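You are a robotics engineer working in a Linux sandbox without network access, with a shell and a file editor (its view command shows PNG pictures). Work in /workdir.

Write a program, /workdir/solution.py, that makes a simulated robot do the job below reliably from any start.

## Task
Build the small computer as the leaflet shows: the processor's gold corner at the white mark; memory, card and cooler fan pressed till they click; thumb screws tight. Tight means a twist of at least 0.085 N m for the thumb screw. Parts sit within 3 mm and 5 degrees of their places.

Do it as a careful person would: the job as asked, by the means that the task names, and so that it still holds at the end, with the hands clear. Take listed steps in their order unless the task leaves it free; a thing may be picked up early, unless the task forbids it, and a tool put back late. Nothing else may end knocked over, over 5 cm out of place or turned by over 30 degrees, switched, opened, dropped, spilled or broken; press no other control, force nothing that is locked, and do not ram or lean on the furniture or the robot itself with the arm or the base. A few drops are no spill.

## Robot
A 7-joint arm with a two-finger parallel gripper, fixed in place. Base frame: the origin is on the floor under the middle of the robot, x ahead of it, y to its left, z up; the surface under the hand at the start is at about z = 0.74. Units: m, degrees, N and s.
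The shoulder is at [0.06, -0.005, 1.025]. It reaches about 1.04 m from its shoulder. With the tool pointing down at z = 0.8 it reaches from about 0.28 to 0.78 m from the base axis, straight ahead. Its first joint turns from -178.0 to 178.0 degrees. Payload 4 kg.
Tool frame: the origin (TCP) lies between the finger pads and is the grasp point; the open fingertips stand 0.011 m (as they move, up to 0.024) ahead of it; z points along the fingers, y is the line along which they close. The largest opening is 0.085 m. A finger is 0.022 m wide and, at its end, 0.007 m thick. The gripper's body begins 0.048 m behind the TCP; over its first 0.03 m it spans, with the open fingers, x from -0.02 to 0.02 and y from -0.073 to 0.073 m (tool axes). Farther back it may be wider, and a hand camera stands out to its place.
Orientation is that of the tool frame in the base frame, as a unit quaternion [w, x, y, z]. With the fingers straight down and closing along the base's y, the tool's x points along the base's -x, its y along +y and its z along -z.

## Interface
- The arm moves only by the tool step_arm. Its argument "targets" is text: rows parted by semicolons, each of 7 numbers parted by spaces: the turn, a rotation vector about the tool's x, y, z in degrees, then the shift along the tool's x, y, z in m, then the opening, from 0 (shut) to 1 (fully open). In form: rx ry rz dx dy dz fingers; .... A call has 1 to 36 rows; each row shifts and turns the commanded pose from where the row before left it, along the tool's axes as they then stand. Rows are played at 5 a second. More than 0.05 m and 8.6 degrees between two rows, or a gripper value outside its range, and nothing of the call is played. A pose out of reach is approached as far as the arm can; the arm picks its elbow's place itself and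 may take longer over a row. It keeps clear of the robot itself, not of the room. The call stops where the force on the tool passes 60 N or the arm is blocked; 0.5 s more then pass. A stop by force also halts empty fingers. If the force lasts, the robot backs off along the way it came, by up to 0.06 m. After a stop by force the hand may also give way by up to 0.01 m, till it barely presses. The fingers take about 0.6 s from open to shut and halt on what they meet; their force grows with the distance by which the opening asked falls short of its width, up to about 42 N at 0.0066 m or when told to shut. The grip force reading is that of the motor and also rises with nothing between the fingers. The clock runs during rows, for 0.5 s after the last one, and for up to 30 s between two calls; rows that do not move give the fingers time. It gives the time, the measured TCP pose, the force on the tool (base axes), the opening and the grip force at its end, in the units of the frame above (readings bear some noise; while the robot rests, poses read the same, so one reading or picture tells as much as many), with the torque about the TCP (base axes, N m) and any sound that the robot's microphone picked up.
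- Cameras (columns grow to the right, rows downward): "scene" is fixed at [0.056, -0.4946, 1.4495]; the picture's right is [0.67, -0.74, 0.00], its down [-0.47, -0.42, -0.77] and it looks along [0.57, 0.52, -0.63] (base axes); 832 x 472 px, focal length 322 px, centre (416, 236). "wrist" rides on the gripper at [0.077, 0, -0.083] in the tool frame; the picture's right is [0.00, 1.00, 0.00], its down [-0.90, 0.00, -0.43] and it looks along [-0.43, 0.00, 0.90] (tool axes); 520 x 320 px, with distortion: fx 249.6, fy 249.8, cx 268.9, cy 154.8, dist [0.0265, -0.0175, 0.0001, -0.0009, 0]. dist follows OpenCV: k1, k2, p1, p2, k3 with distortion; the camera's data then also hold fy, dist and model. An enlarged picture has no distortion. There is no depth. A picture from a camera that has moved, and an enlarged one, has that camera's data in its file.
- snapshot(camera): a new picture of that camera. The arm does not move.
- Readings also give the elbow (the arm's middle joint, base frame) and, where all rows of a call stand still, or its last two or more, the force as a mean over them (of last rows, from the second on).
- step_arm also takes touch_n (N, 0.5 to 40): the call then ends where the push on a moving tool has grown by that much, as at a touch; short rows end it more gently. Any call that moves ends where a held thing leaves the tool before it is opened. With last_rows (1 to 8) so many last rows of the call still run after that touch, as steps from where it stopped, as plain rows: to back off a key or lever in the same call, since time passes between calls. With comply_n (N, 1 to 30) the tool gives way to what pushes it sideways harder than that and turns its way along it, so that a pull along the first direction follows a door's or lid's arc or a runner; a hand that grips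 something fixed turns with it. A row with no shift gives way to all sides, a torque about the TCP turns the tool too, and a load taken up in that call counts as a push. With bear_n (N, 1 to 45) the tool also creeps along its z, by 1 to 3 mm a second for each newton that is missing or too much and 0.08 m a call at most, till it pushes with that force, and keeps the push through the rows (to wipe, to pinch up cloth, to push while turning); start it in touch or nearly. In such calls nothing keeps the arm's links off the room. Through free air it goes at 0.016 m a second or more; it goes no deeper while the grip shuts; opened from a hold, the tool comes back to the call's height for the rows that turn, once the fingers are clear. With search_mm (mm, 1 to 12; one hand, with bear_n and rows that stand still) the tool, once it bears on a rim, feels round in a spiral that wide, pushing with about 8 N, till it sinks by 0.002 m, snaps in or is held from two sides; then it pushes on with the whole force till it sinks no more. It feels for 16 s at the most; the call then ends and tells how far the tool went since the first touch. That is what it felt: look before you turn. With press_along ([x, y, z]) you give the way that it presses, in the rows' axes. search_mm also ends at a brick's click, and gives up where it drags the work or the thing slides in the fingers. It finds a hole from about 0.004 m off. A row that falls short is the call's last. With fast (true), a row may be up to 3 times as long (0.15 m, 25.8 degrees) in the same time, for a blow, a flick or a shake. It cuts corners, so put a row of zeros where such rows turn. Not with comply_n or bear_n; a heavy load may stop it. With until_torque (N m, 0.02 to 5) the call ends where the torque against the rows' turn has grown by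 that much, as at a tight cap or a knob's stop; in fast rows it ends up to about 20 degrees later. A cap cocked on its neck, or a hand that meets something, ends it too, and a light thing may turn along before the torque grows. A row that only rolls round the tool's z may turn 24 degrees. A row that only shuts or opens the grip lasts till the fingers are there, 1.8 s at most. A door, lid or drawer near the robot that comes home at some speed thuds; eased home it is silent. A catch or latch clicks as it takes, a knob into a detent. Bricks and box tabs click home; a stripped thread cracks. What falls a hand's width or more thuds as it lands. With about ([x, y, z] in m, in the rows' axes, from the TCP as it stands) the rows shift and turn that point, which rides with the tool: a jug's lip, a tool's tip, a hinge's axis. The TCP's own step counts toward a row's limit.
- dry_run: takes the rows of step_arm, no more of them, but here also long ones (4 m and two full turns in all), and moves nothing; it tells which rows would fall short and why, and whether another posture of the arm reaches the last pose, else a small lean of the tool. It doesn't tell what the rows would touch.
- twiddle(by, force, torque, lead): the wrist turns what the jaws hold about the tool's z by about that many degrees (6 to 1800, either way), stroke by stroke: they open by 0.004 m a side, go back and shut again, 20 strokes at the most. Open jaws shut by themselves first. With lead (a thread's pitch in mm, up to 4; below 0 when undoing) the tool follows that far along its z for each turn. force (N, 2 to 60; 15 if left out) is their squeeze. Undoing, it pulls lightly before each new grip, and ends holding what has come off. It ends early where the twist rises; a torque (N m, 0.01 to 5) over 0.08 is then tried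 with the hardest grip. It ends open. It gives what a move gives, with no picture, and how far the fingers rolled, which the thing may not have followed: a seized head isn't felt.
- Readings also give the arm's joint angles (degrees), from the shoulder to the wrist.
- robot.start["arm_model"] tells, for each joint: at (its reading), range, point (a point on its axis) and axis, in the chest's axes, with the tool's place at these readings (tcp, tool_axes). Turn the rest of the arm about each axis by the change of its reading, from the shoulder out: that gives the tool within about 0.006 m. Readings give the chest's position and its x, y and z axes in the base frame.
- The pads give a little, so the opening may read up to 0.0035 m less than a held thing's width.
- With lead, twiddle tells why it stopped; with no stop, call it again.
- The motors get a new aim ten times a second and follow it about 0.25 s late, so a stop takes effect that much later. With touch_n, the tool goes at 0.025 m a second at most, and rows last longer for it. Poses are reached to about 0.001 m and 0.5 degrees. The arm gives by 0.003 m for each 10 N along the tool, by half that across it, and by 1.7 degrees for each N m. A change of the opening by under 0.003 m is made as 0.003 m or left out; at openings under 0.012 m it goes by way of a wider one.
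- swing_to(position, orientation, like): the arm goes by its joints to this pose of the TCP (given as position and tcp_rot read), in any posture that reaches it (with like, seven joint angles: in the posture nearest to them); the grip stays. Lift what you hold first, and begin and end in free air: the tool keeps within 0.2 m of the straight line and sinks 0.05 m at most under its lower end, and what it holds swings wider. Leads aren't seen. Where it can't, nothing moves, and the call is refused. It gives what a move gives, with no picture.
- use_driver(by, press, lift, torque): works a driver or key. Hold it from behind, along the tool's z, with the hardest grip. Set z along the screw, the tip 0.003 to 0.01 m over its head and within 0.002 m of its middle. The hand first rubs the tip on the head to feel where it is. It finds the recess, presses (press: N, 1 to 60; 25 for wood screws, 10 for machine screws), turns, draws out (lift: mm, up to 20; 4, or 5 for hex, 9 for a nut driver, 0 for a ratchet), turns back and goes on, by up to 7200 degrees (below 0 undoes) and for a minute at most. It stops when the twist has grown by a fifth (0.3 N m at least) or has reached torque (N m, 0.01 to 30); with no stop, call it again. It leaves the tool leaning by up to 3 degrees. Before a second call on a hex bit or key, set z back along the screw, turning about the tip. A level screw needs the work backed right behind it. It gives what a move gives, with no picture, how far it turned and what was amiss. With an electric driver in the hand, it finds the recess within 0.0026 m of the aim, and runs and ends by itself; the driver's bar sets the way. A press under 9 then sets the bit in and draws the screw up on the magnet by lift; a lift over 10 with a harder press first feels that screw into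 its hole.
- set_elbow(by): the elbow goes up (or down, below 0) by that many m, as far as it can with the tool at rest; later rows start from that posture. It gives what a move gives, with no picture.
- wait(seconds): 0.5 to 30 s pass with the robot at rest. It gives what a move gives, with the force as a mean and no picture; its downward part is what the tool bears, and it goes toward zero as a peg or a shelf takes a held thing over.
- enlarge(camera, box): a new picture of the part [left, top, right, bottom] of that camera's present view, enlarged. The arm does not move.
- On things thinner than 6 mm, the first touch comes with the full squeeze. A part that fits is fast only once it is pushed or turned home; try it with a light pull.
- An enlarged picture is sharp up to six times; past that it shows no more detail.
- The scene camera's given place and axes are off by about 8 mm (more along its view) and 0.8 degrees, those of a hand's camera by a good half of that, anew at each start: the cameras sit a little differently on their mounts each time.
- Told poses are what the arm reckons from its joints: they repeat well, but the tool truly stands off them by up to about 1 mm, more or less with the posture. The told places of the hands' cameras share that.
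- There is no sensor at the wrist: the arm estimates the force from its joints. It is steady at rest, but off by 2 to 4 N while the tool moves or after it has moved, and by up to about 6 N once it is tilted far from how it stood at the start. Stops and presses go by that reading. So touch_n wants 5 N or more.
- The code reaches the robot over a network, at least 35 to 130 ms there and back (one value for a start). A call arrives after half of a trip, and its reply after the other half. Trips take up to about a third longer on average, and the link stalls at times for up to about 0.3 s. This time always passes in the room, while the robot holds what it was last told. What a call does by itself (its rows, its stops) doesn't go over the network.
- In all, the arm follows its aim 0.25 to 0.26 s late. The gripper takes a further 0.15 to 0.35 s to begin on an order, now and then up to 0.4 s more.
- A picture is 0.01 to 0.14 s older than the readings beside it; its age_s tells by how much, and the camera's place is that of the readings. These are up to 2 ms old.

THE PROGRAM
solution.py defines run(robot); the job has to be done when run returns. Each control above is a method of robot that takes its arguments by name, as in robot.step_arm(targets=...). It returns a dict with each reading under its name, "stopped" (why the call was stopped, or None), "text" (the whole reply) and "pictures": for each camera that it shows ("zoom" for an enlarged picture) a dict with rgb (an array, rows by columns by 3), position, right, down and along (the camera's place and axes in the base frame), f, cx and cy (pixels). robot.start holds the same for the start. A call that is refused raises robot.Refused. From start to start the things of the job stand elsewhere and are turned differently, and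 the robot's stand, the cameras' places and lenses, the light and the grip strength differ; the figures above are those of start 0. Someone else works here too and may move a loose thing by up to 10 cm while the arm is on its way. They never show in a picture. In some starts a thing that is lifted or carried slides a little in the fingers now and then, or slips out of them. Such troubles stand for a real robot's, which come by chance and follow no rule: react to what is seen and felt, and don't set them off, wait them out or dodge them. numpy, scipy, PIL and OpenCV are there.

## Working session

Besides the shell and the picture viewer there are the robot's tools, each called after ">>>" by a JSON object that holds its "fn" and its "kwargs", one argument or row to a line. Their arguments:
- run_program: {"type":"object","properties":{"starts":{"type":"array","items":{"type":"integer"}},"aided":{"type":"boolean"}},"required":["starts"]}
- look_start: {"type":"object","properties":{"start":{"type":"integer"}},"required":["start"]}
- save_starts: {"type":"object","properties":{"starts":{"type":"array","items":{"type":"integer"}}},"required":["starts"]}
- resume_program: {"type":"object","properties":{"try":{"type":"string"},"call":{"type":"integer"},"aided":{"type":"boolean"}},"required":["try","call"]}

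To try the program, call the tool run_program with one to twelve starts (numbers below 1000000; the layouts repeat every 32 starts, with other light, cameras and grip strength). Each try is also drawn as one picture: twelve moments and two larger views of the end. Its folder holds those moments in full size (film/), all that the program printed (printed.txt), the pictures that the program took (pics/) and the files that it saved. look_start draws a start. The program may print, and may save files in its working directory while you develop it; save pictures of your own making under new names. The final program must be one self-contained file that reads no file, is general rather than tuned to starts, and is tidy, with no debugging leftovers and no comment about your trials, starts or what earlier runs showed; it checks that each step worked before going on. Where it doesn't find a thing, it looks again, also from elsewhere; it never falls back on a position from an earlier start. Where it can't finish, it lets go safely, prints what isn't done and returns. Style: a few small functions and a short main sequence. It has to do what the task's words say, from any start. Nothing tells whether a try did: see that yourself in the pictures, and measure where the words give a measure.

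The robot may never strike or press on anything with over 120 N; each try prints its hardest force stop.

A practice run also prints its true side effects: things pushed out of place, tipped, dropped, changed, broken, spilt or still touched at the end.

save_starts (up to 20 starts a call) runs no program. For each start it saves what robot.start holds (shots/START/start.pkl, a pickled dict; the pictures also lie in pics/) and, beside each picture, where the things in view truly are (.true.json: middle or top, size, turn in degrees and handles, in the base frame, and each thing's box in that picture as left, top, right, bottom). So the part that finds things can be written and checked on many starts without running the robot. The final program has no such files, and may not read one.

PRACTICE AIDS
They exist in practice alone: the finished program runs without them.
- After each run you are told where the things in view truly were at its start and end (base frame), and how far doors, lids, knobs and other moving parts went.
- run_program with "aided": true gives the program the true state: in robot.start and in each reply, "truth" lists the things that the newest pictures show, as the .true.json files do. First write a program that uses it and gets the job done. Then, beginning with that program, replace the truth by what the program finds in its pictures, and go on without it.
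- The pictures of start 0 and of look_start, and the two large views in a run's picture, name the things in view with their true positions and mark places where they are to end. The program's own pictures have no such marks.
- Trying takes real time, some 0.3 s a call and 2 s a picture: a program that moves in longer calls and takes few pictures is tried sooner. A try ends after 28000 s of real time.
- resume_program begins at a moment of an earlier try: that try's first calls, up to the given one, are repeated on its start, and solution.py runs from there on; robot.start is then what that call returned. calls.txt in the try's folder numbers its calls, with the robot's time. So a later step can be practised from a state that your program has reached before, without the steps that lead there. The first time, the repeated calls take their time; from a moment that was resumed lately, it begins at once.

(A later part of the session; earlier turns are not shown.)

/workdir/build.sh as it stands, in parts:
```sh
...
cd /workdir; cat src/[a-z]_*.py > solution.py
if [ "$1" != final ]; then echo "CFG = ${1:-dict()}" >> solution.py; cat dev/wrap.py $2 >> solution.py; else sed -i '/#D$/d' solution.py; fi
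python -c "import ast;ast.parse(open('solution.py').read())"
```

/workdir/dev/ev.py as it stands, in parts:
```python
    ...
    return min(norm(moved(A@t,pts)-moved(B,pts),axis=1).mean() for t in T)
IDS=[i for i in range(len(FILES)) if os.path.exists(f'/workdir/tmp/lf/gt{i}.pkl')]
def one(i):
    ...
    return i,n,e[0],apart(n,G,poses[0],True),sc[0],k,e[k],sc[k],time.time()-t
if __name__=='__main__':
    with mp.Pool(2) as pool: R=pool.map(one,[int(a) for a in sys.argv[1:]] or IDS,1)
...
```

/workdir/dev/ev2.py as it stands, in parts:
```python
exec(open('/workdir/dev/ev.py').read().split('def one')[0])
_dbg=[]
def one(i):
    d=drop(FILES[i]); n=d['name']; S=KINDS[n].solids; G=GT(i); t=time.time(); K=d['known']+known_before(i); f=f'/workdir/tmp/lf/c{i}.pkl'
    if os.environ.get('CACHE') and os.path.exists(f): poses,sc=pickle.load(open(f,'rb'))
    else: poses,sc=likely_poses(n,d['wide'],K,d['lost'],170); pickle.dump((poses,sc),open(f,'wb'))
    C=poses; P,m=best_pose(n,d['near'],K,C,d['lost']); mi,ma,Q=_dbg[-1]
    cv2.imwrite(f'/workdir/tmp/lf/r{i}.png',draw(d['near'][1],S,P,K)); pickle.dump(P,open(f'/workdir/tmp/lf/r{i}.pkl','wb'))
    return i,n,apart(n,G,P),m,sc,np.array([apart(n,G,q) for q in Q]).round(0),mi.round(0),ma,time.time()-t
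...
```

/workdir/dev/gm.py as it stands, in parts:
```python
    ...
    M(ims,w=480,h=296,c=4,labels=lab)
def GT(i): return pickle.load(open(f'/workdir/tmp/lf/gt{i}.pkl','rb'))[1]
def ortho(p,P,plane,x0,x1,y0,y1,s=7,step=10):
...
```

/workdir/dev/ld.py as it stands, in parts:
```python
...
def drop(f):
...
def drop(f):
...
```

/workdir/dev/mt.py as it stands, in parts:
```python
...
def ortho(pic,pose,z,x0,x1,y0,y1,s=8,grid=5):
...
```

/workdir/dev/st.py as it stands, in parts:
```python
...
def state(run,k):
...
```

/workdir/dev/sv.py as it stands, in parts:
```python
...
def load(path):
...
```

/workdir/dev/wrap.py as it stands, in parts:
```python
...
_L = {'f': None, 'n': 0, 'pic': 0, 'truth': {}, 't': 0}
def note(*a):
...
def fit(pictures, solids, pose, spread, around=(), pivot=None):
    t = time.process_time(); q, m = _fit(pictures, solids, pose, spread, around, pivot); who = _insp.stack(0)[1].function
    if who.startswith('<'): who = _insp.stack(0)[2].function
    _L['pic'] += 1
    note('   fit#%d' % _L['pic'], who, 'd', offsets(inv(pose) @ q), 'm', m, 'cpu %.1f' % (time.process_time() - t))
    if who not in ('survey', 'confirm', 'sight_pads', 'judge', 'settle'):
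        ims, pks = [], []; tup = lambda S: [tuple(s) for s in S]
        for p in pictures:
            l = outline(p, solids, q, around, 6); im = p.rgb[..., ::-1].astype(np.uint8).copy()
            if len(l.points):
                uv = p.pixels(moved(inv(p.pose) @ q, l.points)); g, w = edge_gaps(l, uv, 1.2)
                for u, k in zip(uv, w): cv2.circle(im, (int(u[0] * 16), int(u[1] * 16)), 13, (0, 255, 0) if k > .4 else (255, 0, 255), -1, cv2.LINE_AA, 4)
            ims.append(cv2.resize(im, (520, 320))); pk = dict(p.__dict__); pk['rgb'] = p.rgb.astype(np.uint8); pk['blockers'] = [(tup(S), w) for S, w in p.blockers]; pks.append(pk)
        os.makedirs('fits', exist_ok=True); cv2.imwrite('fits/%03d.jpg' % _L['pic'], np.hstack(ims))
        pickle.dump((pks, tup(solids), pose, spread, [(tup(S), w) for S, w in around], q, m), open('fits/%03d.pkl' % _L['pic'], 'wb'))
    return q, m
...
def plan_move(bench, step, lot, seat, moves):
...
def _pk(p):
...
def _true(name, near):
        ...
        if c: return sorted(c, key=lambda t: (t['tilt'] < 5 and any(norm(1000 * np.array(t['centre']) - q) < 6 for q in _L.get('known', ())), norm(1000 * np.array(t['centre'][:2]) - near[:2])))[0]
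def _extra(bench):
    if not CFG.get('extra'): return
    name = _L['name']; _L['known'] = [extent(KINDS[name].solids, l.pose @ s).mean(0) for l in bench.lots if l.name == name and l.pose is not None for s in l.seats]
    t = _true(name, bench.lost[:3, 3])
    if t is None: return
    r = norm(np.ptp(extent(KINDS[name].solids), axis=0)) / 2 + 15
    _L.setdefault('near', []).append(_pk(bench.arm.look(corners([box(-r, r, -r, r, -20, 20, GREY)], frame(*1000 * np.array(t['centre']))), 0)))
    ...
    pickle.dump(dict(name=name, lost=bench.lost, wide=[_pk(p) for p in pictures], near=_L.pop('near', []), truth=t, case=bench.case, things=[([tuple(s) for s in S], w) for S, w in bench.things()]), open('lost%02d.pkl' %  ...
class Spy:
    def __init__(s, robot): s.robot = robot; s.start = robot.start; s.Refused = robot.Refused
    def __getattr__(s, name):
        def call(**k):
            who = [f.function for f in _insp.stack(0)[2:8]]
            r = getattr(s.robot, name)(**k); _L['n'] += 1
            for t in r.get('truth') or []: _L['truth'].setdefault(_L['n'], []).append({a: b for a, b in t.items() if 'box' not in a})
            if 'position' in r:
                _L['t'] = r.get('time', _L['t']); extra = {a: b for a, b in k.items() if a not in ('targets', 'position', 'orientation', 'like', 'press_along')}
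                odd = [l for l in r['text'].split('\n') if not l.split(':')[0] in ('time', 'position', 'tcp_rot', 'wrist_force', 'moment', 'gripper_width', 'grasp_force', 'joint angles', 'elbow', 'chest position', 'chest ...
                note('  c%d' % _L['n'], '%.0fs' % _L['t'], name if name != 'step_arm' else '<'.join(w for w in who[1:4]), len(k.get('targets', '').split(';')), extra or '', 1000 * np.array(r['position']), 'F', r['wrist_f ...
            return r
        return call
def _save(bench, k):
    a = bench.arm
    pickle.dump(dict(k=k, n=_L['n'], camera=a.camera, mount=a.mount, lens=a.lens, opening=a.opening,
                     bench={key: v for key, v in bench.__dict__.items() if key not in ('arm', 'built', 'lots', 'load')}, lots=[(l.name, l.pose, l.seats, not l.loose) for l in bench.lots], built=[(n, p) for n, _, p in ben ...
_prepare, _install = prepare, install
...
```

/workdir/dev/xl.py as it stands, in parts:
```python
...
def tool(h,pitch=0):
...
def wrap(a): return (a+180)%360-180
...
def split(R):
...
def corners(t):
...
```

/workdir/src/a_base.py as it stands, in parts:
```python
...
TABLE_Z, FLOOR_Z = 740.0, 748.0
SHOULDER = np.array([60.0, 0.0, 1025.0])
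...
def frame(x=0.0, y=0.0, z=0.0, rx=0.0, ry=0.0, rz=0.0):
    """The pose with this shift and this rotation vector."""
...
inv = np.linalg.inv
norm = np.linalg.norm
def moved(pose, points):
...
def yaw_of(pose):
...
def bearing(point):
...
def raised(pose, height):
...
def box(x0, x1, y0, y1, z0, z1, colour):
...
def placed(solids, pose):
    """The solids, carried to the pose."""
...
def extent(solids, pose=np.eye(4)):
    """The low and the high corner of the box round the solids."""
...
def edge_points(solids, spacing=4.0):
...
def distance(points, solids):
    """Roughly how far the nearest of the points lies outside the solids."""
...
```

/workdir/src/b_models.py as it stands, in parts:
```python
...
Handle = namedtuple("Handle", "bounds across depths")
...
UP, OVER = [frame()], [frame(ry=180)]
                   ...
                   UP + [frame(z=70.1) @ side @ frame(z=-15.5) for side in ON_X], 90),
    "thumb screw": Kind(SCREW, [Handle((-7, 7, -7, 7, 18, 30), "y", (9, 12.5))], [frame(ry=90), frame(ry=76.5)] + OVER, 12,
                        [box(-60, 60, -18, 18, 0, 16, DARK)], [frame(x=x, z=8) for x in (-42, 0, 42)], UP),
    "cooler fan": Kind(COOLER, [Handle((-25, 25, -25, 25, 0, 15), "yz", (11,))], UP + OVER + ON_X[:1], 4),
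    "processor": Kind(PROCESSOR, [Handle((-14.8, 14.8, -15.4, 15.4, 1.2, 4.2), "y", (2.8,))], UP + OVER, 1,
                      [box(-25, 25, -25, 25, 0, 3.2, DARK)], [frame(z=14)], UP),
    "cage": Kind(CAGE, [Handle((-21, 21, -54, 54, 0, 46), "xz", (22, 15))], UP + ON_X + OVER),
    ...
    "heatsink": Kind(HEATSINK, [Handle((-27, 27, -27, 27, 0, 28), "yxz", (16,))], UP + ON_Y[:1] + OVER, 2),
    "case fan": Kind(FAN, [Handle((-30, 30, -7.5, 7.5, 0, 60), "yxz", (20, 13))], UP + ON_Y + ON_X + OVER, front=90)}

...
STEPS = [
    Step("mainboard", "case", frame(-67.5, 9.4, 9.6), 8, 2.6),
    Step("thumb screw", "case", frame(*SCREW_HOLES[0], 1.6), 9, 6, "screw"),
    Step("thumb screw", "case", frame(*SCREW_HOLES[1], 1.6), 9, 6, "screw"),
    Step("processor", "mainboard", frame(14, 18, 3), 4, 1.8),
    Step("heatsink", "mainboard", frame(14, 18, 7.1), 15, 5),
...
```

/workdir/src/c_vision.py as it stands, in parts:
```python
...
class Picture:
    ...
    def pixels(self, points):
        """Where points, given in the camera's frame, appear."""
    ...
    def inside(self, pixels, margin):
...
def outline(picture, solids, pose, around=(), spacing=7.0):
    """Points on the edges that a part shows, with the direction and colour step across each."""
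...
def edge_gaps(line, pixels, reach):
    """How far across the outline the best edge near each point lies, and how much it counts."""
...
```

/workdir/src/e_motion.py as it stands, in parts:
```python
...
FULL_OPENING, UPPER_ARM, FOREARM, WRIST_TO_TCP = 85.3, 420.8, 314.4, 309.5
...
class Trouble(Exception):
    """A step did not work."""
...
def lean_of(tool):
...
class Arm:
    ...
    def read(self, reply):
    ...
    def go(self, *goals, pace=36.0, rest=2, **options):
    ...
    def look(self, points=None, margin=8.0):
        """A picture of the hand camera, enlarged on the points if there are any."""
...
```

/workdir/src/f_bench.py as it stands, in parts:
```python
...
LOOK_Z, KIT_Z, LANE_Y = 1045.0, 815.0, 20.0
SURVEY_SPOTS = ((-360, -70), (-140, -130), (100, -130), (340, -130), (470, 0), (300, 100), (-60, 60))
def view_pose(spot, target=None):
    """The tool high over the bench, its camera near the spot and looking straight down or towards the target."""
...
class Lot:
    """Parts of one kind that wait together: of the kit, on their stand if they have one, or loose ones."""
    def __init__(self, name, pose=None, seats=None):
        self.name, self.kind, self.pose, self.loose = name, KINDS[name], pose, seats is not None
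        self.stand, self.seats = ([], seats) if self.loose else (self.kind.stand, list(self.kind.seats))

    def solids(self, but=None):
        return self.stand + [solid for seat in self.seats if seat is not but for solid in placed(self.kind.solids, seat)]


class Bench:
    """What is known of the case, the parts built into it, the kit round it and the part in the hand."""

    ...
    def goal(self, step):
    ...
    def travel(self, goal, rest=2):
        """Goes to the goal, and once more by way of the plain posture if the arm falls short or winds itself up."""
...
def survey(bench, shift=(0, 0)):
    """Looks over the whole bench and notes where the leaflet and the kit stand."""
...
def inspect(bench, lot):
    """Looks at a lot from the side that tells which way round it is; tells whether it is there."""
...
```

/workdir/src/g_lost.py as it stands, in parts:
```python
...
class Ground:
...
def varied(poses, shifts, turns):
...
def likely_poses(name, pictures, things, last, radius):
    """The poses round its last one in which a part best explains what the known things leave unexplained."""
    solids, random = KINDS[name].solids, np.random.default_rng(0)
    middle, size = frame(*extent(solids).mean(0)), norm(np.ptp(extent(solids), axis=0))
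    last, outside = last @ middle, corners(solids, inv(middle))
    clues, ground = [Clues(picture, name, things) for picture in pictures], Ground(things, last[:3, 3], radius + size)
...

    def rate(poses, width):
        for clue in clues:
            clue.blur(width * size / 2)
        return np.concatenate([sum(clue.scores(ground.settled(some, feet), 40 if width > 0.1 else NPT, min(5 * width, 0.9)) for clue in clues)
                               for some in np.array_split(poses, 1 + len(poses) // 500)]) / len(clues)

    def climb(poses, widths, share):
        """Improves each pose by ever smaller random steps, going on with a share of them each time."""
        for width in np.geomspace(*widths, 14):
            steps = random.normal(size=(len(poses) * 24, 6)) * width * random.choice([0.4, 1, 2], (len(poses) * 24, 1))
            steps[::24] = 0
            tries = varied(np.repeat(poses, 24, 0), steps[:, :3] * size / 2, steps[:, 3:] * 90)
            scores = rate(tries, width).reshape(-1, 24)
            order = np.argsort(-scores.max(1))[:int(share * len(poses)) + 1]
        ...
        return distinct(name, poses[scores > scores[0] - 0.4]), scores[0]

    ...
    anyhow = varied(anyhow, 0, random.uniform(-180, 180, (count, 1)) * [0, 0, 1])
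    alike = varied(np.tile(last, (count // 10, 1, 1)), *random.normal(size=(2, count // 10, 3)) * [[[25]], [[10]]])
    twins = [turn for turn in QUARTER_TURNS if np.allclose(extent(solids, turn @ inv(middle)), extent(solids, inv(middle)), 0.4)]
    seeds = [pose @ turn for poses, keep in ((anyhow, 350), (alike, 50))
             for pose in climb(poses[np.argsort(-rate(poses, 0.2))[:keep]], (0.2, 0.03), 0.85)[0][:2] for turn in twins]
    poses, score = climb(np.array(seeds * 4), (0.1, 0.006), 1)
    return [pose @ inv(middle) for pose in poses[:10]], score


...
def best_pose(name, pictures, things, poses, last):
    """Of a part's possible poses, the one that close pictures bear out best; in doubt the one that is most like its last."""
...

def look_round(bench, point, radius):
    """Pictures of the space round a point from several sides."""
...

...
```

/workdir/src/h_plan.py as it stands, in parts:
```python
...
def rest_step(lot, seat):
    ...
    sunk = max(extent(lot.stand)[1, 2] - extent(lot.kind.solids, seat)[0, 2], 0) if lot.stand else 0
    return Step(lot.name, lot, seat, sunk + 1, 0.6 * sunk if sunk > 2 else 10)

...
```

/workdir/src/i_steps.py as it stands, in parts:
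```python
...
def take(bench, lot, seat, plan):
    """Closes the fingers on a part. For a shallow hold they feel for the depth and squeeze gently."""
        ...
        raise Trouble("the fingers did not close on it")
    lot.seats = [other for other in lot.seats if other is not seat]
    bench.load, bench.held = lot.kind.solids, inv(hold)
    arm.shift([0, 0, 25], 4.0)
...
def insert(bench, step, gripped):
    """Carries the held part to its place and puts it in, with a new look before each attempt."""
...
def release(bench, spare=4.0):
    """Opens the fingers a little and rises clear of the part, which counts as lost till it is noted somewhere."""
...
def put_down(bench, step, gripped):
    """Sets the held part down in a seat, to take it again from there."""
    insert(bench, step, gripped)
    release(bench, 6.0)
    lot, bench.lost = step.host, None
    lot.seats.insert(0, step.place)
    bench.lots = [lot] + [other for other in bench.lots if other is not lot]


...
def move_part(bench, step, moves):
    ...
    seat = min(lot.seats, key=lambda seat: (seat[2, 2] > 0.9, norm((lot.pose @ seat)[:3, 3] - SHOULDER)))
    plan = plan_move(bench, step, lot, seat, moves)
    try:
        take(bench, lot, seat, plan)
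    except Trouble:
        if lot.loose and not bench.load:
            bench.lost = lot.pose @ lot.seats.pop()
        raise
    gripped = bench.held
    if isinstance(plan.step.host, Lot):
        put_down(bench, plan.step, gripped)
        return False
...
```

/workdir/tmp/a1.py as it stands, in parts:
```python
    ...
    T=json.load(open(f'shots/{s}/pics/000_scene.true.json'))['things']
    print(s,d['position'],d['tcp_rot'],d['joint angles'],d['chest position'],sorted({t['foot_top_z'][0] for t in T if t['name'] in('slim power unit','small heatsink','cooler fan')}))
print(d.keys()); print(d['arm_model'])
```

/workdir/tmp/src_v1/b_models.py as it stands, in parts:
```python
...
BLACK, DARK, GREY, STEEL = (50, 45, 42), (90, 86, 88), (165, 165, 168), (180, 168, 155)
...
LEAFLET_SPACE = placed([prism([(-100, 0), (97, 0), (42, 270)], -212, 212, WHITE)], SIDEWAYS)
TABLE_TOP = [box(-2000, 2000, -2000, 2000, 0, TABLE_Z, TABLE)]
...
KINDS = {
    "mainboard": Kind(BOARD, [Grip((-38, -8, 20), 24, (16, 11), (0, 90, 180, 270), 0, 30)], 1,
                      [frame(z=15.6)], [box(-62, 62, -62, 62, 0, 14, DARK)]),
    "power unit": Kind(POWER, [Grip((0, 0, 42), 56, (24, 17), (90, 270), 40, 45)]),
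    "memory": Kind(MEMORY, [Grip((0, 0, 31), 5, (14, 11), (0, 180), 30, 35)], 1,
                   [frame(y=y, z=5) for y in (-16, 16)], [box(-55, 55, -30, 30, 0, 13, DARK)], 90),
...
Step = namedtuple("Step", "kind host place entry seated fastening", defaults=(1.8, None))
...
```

View /workdir/tmp/m.png

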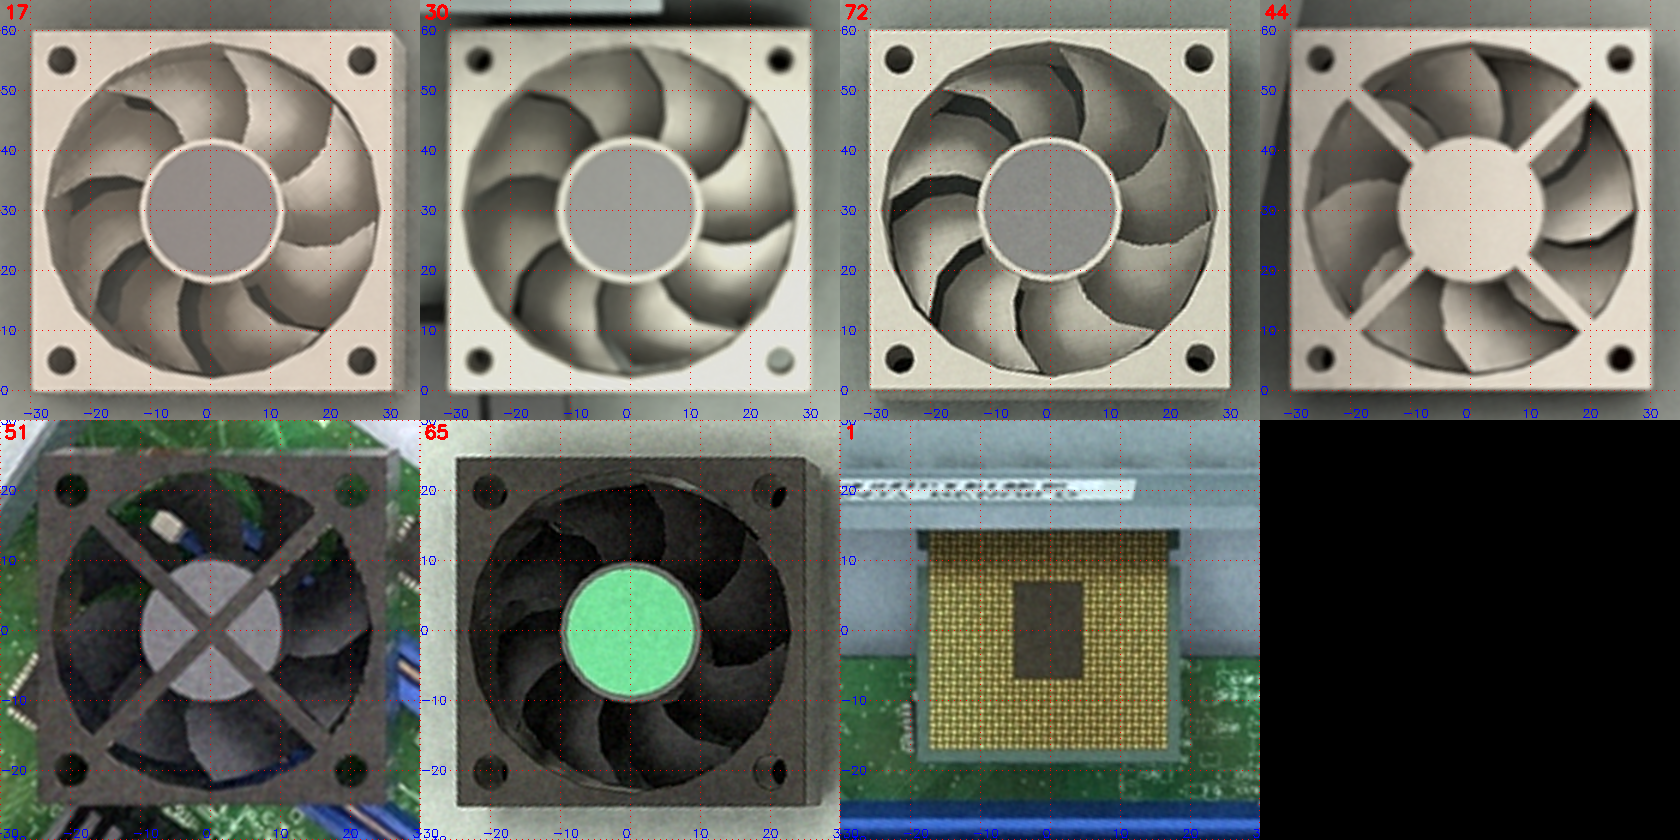

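```bash
cd /workdir && python - <<'EOF'
import pickle
for i,n in ((17,'case fan'),(30,'case fan'),(72,'case fan'),(51,'cooler fan')): pickle.dump((n,pickle.load(open(f'tmp/lf/r{i}.pkl','rb'))),open(f'tmp/lf/gt{i}.pkl','wb'))
s=open('src/g_lost.py').read()
s=s.replace('''        for width in np.geomspace(*widths, 14):
            steps = random.normal(size=(len(poses) * 24, 6)) * width * random.choice([0.4, 1, 2], (len(poses) * 24, 1))
            steps[::24] = 0
            tries = varied(np.repeat(poses, 24, 0), steps[:, :3] * size / 2, steps[:, 3:] * 90)
''','''        for width in np.geomspace(*widths, 20):
            tries = np.repeat(poses, 24, 0)
            steps = random.normal(size=(len(tries), 2, 3)) * random.choice([0, 0.5, 1.5], (len(tries), 2, 3)) * width * strides
            steps[::24] = 0
            tries = varied(tries, *np.einsum("nij,nkj->kni", tries[:, :3, :3], steps))
''')
s=s.replace('''    middle, size = frame(*extent(solids).mean(0)), norm(np.ptp(extent(solids), axis=0))
''','''    middle, sides = frame(*extent(solids).mean(0)), np.ptp(extent(solids), axis=0)
    size = np.sqrt(np.sort(sides)[1:].prod()) * 1.5
    strides = np.array([(sides + size) / 4, 75 * size / np.sqrt(sides @ sides - sides ** 2)])
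''').replace("(0.2, 0.03), 0.85)","(0.2, 0.03), 0.89)")
open('src/g_lost.py','w').write(s)
EOF
export OMP_NUM_THREADS=1 OPENBLAS_NUM_THREADS=1; nohup python dev/ev2.py > tmp/ev2.log 2>&1 &
sleep 1; echo started
```

```text
started
```

```bash
cd /workdir && python - <<'EOF'
s=open('src/g_lost.py').read()
a=s.index('def look_round')
s=s[:a]+'''def at_rest(name, pose):
    """The pose, made level if it nearly is, and brought to the table, the case's floor or the stand if it is nearly there."""
    kind, axis = KINDS[name], pose[:3, abs(pose[2, :3]).argmax()]
    middle, tilt = extent(kind.solids, pose).mean(0), np.degrees(np.cross(axis, [0, 0, np.sign(axis[2])]))
    pose = frame(*middle, *tilt * (norm(tilt) < 2)) @ frame(*-middle) @ pose
    levels = np.array([TABLE_Z, FLOOR_Z, TABLE_Z + extent(kind.solids, kind.seats[0])[0, 2]])
    gap = min(levels - extent(kind.solids, pose)[0, 2], key=abs)
    return raised(pose, gap * (abs(gap) < 2))


def look_round(bench, point, radius):
    """Pictures of the space round a point from several sides."""
    arm, pictures = bench.arm, []
    here = frame(*point, rz=bearing(point))
    arm.go(raised(arm.tool, np.clip(LOOK_Z - arm.tool[2, 3], 0, 60)), rest=0)
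    arm.opening = FULL_OPENING
    for offset in ((0, -170, 0), (-130, 0, 0), (0, 170, 0), (70, 0, 0)):
        spot = np.clip(moved(inv(bench.case) @ here, offset), [-420, -230, -8], [520, 100, -8])
        bench.travel(view_pose(moved(bench.case, spot), point), rest=3)
        pictures.append(arm.look(corners([box(-radius, radius, -radius, radius, -20, 20, GREY)], here), 0))
        pictures[-1].blockers.append((LEAFLET_SPACE, bench.leaflet))
    return pictures


def find_lost(bench, name):
    """Looks for a part that is loose, where it last was and then all over the bench, and notes it as a lot."""
    solids, things = KINDS[name].solids, [*bench.things()[:-1], (TABLE_TOP, bench.case)]
    near = np.r_[extent(solids, bench.lost).mean(0)[:2], TABLE_Z + 25]
    for spot in [near, *sorted(moved(bench.case, [(*spot, 17) for spot in SURVEY_SPOTS]), key=lambda spot: norm(spot - near))]:
        wide = look_round(bench, spot, 140)
        poses, score = likely_poses(name, wide, things, frame(*spot - extent(solids, bench.lost).mean(0)) @ bench.lost, 170)
        note("   likely", len(poses), score)  #D
        if score > 0.65:
            close = look_round(bench, extent(solids, poses[0]).mean(0), norm(np.ptp(extent(solids), axis=0)) / 2 + 15)
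            pose, match = best_pose(name, close, things, poses, bench.lost)
            _dump(bench, name, wide, close, pose, match)  #D
            if match > 0.3:
                pose = at_rest(name, pose)
                bench.lost, ground = None, frame(*pose[:2, 3], TABLE_Z)
                bench.lots.insert(0, Lot(name, ground, [inv(ground) @ pose]))
                return
    raise Trouble("it was not found")


def locate(bench, name):
    """The lot that holds the next part of this kind. One that is missing from the kit is looked for as a loose one."""
    if bench.lost is not None:
        find_lost(bench, name)
    lot = next(lot for lot in bench.lots if lot.name == name and lot.seats)
    known = lot.pose
    for shift in ((0, 0), (60, -50), (-50, 50), (30, 80)):
        if lot.pose is None:
            survey(bench, shift)
        if lot.loose or lot.pose is not None and inspect(bench, lot):
            return lot
    lot.pose, bench.lost = known, (bench.case if known is None else known) @ lot.seats.pop()
    return locate(bench, name)


'''
open('src/g_lost.py','w').write(s)

s=open('src/i_steps.py').read()
s=s.replace('''    """Sets the held part down in a seat, to take it again from there."""
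    insert(bench, step, gripped)
    release(bench, 6.0)
    lot, bench.lost = step.host, None
    lot.seats.insert(0, step.place)
    bench.lots = [lot] + [other for other in bench.lots if other is not lot]
''','''    """Sets the held part down, to look at it and take it again from there."""
    insert(bench, step, gripped)
    release(bench, 6.0)
''')
s=s.replace('''    plan = plan_move(bench, step, lot, seat, moves)
    try:
        take(bench, lot, seat, plan)
    except Trouble:
        if lot.loose and not bench.load:
            bench.lost = lot.pose @ lot.seats.pop()
        raise
''','''    try:
        plan = plan_move(bench, step, lot, seat, moves)
        take(bench, lot, seat, plan)
    except Trouble:
        if not bench.load:
            if lot.loose or lot.missed:
                bench.lost = lot.give_up(seat)
            lot.missed = not lot.missed
        raise
''').replace('''    lot.seats = [other for other in lot.seats if other is not seat]
''','''    lot.give_up(seat)
''')
open('src/i_steps.py','w').write(s)

s=open('src/f_bench.py').read()
s=s.replace('''        self.stand, self.seats = ([], seats) if self.loose else (self.kind.stand, list(self.kind.seats))
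''','''        self.stand, self.seats = ([], seats) if self.loose else (self.kind.stand, list(self.kind.seats))
        self.missed = False

    def give_up(self, seat):
        """Strikes out the part in this seat, and gives its pose."""
        self.seats = [other for other in self.seats if other is not seat]
        return self.pose @ seat
''')
open('src/f_bench.py','w').write(s)
s=open('src/h_plan.py').read()
s=s.replace("Step(lot.name, lot, seat, sunk + 1, 0.6","Step(lot.name, lot, seat, sunk + 1 if lot.stand else 12, 0.6")
open('src/h_plan.py','w').write(s)

s=open('dev/wrap.py').read()
a=s.index('def _extra'); b=s.index('class Spy')
s=s[:a]+'''def _draw(p, solids, q, around=()):
    l = outline(p, solids, q, around, 5); im = p.rgb[..., ::-1].astype(np.uint8).copy()
    if len(l.points):
        uv = p.pixels(moved(inv(p.pose) @ q, l.points)); g, w = edge_gaps(l, uv, 1.2)
        for u, k in zip(uv, w): cv2.circle(im, (int(u[0] * 16), int(u[1] * 16)), 13, (0, 255, 0) if k > .4 else (255, 0, 255), -1, cv2.LINE_AA, 4)
    return cv2.resize(im, (520, 320))
def _dump(bench, name, wide, close, pose, match):
    S = KINDS[name].solids; c = moved(pose, extent(S).mean(0)); _L['dump'] = _L.get('dump', 0) + 1; t = _true(name, c)
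    note('   FOUND', _L['dump'], name, moved(inv(bench.case), c).round(0), 'up', pose[2, :3].round(2), 'm', match, t and ('true off', (1000 * np.array(t['centre']) - c).round(1), 'tilt', t['tilt'], round(np.degrees(np.arccos(pose[2, 2]))), 'yaw', t['yaw'], round(yaw_of(pose))))
    cv2.imwrite('found%02d.jpg' % _L['dump'], np.hstack([_draw(p, S, pose, bench.things()[:-1]) for p in close[:2]]))
    pickle.dump(dict(name=name, lost=bench.lost, wide=[_pk(p) for p in wide], near=[_pk(p) for p in close], truth=t, case=bench.case, pose=pose, things=[([tuple(s) for s in S], w) for S, w in bench.things()]), open('lost%02d.pkl' % _L['dump'], 'wb'))
_fl = find_lost
def find_lost(bench, name):
    _save(bench, _L['k'] - 1, 'find%02d.pkl' % (_L.get('dump', 0) + 1)); note('   SEARCH', _L.get('dump', 0) + 1, 'after call', _L['n']); return _fl(bench, name)
'''+s[b:]
s=s.replace("'judge', 'settle')","'best_pose')").replace("def _save(bench, k):","def _save(bench, k, file=None):").replace("open('state%02d.pkl' % k, 'wb')","open(file or 'state%02d.pkl' % k, 'wb')")
s=s.replace("    note('   fit#%d'","    if who != 'best_pose': note('   fit#%d'")
open('dev/wrap.py','w').write(s)
EOF
grep -n "file or" dev/wrap.py | cut -c1-60; grep -n "_L\['known'\]\|_L.get('known'" dev/wrap.py | cut -c1-80; cat dev/lg.sh dev/st1.sh; cat tmp/ev2.log | cut -c1-200
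```

```text
72:                     bench={key: v for key, v in bench.__
41:        if c: return sorted(c, key=lambda t: (t['tilt'] < 5 and any(norm(1000
#!/bin/bash
# short view of a log: lg.sh RUN from-step [width]
sed -e 's/mean force: \[[^]]*\] *|* *//' -e 's/joints allow a turn about the tool.s z of: \[[^]]*\]//g' -e 's/j3,7 \[[^]]*\]//' -e 's/the force on the tool changed by as much as was asked; the commanded pose now lies on the row.s line, as far along as the tool got/TOUCH/g' -e 's/| stopped in.*//' -e 's/ M \[[^]]*\]//' -e 's/ cpu [0-9.]*$//' -e "s/<install//g;s/<move_part//;s/<build_in//" -e 's/-0\. /0 /g;s/-0\.\]/0]/g' -e 's/  */ /g' runs/$1/log.txt | sed -n "/== step ${2:-0} /,\$p" | sed '/^Traceback/,/^[A-Za-z]*: /{/^[A-Za-z]*: /!d}' | grep -v -e 'go<move<.*[^P] *$' -e 'go<travel.*[^P] *$' -e 'sight_pads' -e 'shift<release' -e 'fit.* survey' -e 'fit.* confirm' -e 'fit.* check d' -e 'fit.* measure_held' | cut -c1-${3:-200}
#!/bin/bash
# st1.sh RUN STEP [width]: one step, very short
dev/lg.sh $1 $2 ${3:-150} | sed "/== step $(($2+1))/q" | grep -v -e "shift<press" -e inspect -e "colour_err" -e "grip<" -e "^ cost" -e "go<take.*[^H] *$" -e "shift<take" -e "shift<lower" -e "shift<insert" -e measure_host -e set_elbow
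```

```bash
cd /workdir && python - <<'EOF'
s=open('src/b_models.py').read()
s=s.replace('''[Handle((-7, 7, -7, 7, 18, 30), "y", (9, 12.5))], [frame(ry=90), frame(ry=76.5)] + OVER, 12,
''','''[Handle((-7, 7, -7, 7, 18, 30), "y", (9, 12.5)), Handle((-7, 7, -7, 7, 0.5, 30), "z", (11,))],
                        [frame(ry=90), frame(ry=76.5)] + OVER, 12,
''')
s=s.replace('''[Handle((-14.8, 14.8, -15.4, 15.4, 1.2, 4.2), "y", (2.8,))], UP + OVER, 1,
''','''[Handle((-14.8, 14.8, -15.4, 15.4, 1.2, 4.2), "y", (2.8,)),
                                  Handle((-18.8, 18.8, -18.8, 18.8, 0, 1.2), "yx", (3.8,))], UP + OVER, 1,
''')
open('src/b_models.py','w').write(s)
EOF
cat > dev/pl.py <<'EOF'
exec(open('/workdir/dev/ev.py').read().split('def one')[0])
def bench_for(i):
    d=pickle.load(open(FILES[i],'rb')); run=FILES[i].split('/')[-2]; n=d['name']; b=state(run,1); num=int(FILES[i][-6:-4])
    ks=[k for k,s in enumerate(STEPS) if s.name==n]; k=min(ks,key=lambda k:abs(k-num)) if '026' in run else ks[-1]
    for s in STEPS[1:k]:
        lot=next(l for l in b.lots if l.name==s.name and l.seats); lot.give_up(min(lot.seats,key=lambda seat:norm((lot.pose@seat)[:3,3]-SHOULDER)))
        b.built.append((s.name,KINDS[s.name].solids,inv(b.case)@b.goal(s)))
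    return b,STEPS[k]
def chain(b,step,P,verbose=True):
    out=[]
    for moves in range(6):
        g=frame(*P[:2,3],TABLE_Z); lot=Lot(step.name,g,[inv(g)@P]); b.lots.insert(0,lot)
        try: p=plan_move(b,step,lot,lot.seats[0],moves)
        except Trouble: return out+['FAIL']
        b.lots.pop(0); Q=b.goal(p.step); h=p.step.host
        out.append('%s w%.0f d%.0f %.0f>%.0f%s'%('GOAL' if isinstance(h,str) else 'stand' if h.stand else 'table',p.width,p.depth,lean_of(P@p.hold),lean_of(Q@p.hold),'' if isinstance(h,str) else ' '+'-+'[int(Q[2,abs(Q[2,:3]).argmax()]>0)]+'xyz'[abs(Q[2,:3]).argmax()]))
        if isinstance(h,str): return out
        P=Q
    return out+['LOOP']
def one(i):
    b,step=bench_for(i); P=at_rest(step.name,GT(i)); S=KINDS[step.name].solids; t=time.time()
    pen=distance(moved(P,edge_points(S,3)),[s for t_ in b.things()[:-1] for s in placed(*t_)])
    if pen<-2: return '%d %s overlap'%(i,step.name[:6])
    return '%d %s t%.0f: '%(i,step.name[:6],np.degrees(np.arccos(np.clip(P[2,2],-1,1))))+' | '.join(chain(b,step,P))+' %.0fs'%(time.time()-t)
if __name__=='__main__':
    with mp.Pool(2) as pool:
        for r in pool.imap(one,[int(a) for a in sys.argv[1:]] or sorted(IDS,key=lambda i:pickle.load(open(f'/workdir/tmp/lf/gt{i}.pkl','rb'))[0])): print(r,flush=True)
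EOF
sleep 560; cat tmp/ev2.log | cut -c1-200
```

```text
(no output)
```

```bash
cd /workdir && for k in $(seq 56); do pgrep -f ev2.py >/dev/null || break; sleep 10; done; cat tmp/ev2.log | cut -c1-200
```

```text
46 drive err 91.7 m 0.26 sc 0.63 | e [ 47.  22.  92.  99.  88.  85.  93.  88.  37. 103.] miss [  11.  416.    0.  229.  772.  985. 1095.  909.  913.  937.] m [0.29 0.23 0.26 0.27 0.26 0.25 0.27 0.23 0
67 memory err 17.3 m 0.50 sc 0.95 | e [13. 15. 92. 17. 91. 28. 91. 23.] miss [533. 579.  35.   0. 597. 442. 896. 752.] m [0.43 0.41 0.4  0.5  0.46 0.54 0.37 0.45]
77 proces err 3.2 m 0.27 sc 1.51 | e [ 3.  2.  3. 33. 24. 26. 33. 33. 23. 23.] miss [ 10.   1.   0. 102. 110. 166.  92.  91. 196. 182.] m [0.31 0.35 0.27 0.24 0.22 0.24 0.28 0.3  0.21 0.18]
82 memory err 15.4 m 0.30 sc 1.21 | e [12. 15. 90. 24.] miss [  4.   0. 268. 491.] m [0.38 0.3  0.37 0.35]
ok<1.5 77 ok<3 77 of 81 t 18.8 min sc [0.84 0.89 0.9  0.94 0.94 0.95 0.96 0.98] min m [0.36 0.36 0.4  0.42 0.48 0.49 0.53 0.53]
```

```bash
cd /workdir && export OMP_NUM_THREADS=1 OPENBLAS_NUM_THREADS=1 && python - <<'EOF'
s=open('src/g_lost.py').read()
s=s.replace("min(5 * width, 0.9))","max(6 * width - 0.3, 0))")
s=s.replace('''    alike = varied(np.tile(last, (count // 10, 1, 1)), *random.normal(size=(2, count // 10, 3)) * [[[25]], [[10]]])
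''','''    alike = varied(np.tile(last, (count // 4, 1, 1)), *random.standard_t(3, (2, count // 4, 3)) * [[[10]], [[5]]])
''')
s=s.replace('''for poses, keep in ((anyhow, 350), (alike, 50))
             for pose in climb(poses[np.argsort(-rate(poses, 0.2))[:keep]], (0.2, 0.03), 0.89)[0][:2] for turn in twins]
    poses, score = climb(np.array(seeds * 4), (0.1, 0.006), 1)''','''for poses, keep, width in ((anyhow, 350, 0.2), (alike, 50, 0.06))
             for pose in climb(poses[np.argsort(-rate(poses, width))[:keep]], (width, 0.025), 0.89)[0][:2] for turn in twins]
    poses, score = climb(np.array(seeds * 4), (0.06, 0.006), 1)''')
open('src/g_lost.py','w').write(s)
exec(open('dev/ev.py').read().split('def one')[0])
ims=[];lab=[]
def stand(i,size,z,half,name):
    d=drop(FILES[i])
    for S,w in d['things']:
        if abs(np.ptp(S[0].starts,axis=0)[:2]-size).max()<1:
            pl=frame(z=z); ps=[p for p in d['near']+d['wide'] if p.inside(p.pixels(corners(S[:1],inv(p.pose)@w)),2).all()]
            for p in sorted(ps,key=lambda p:-p.focal)[:2]: ims.append(ortho(p,w,pl,-half,half,-half,half,s=int(210/half))); lab.append(name)
stand(1,(50,50),14,35,'cpu'); stand(2,(62,80),23,52,'drive'); stand(88,(62,80),23,52,'drive');stand(74,(62,80),23,52,'drive'); stand(82,(28,60),12,42,'card')
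M(ims[:8],w=420,h=420,c=4,labels=lab)
EOF
```

```text
(no output)
```

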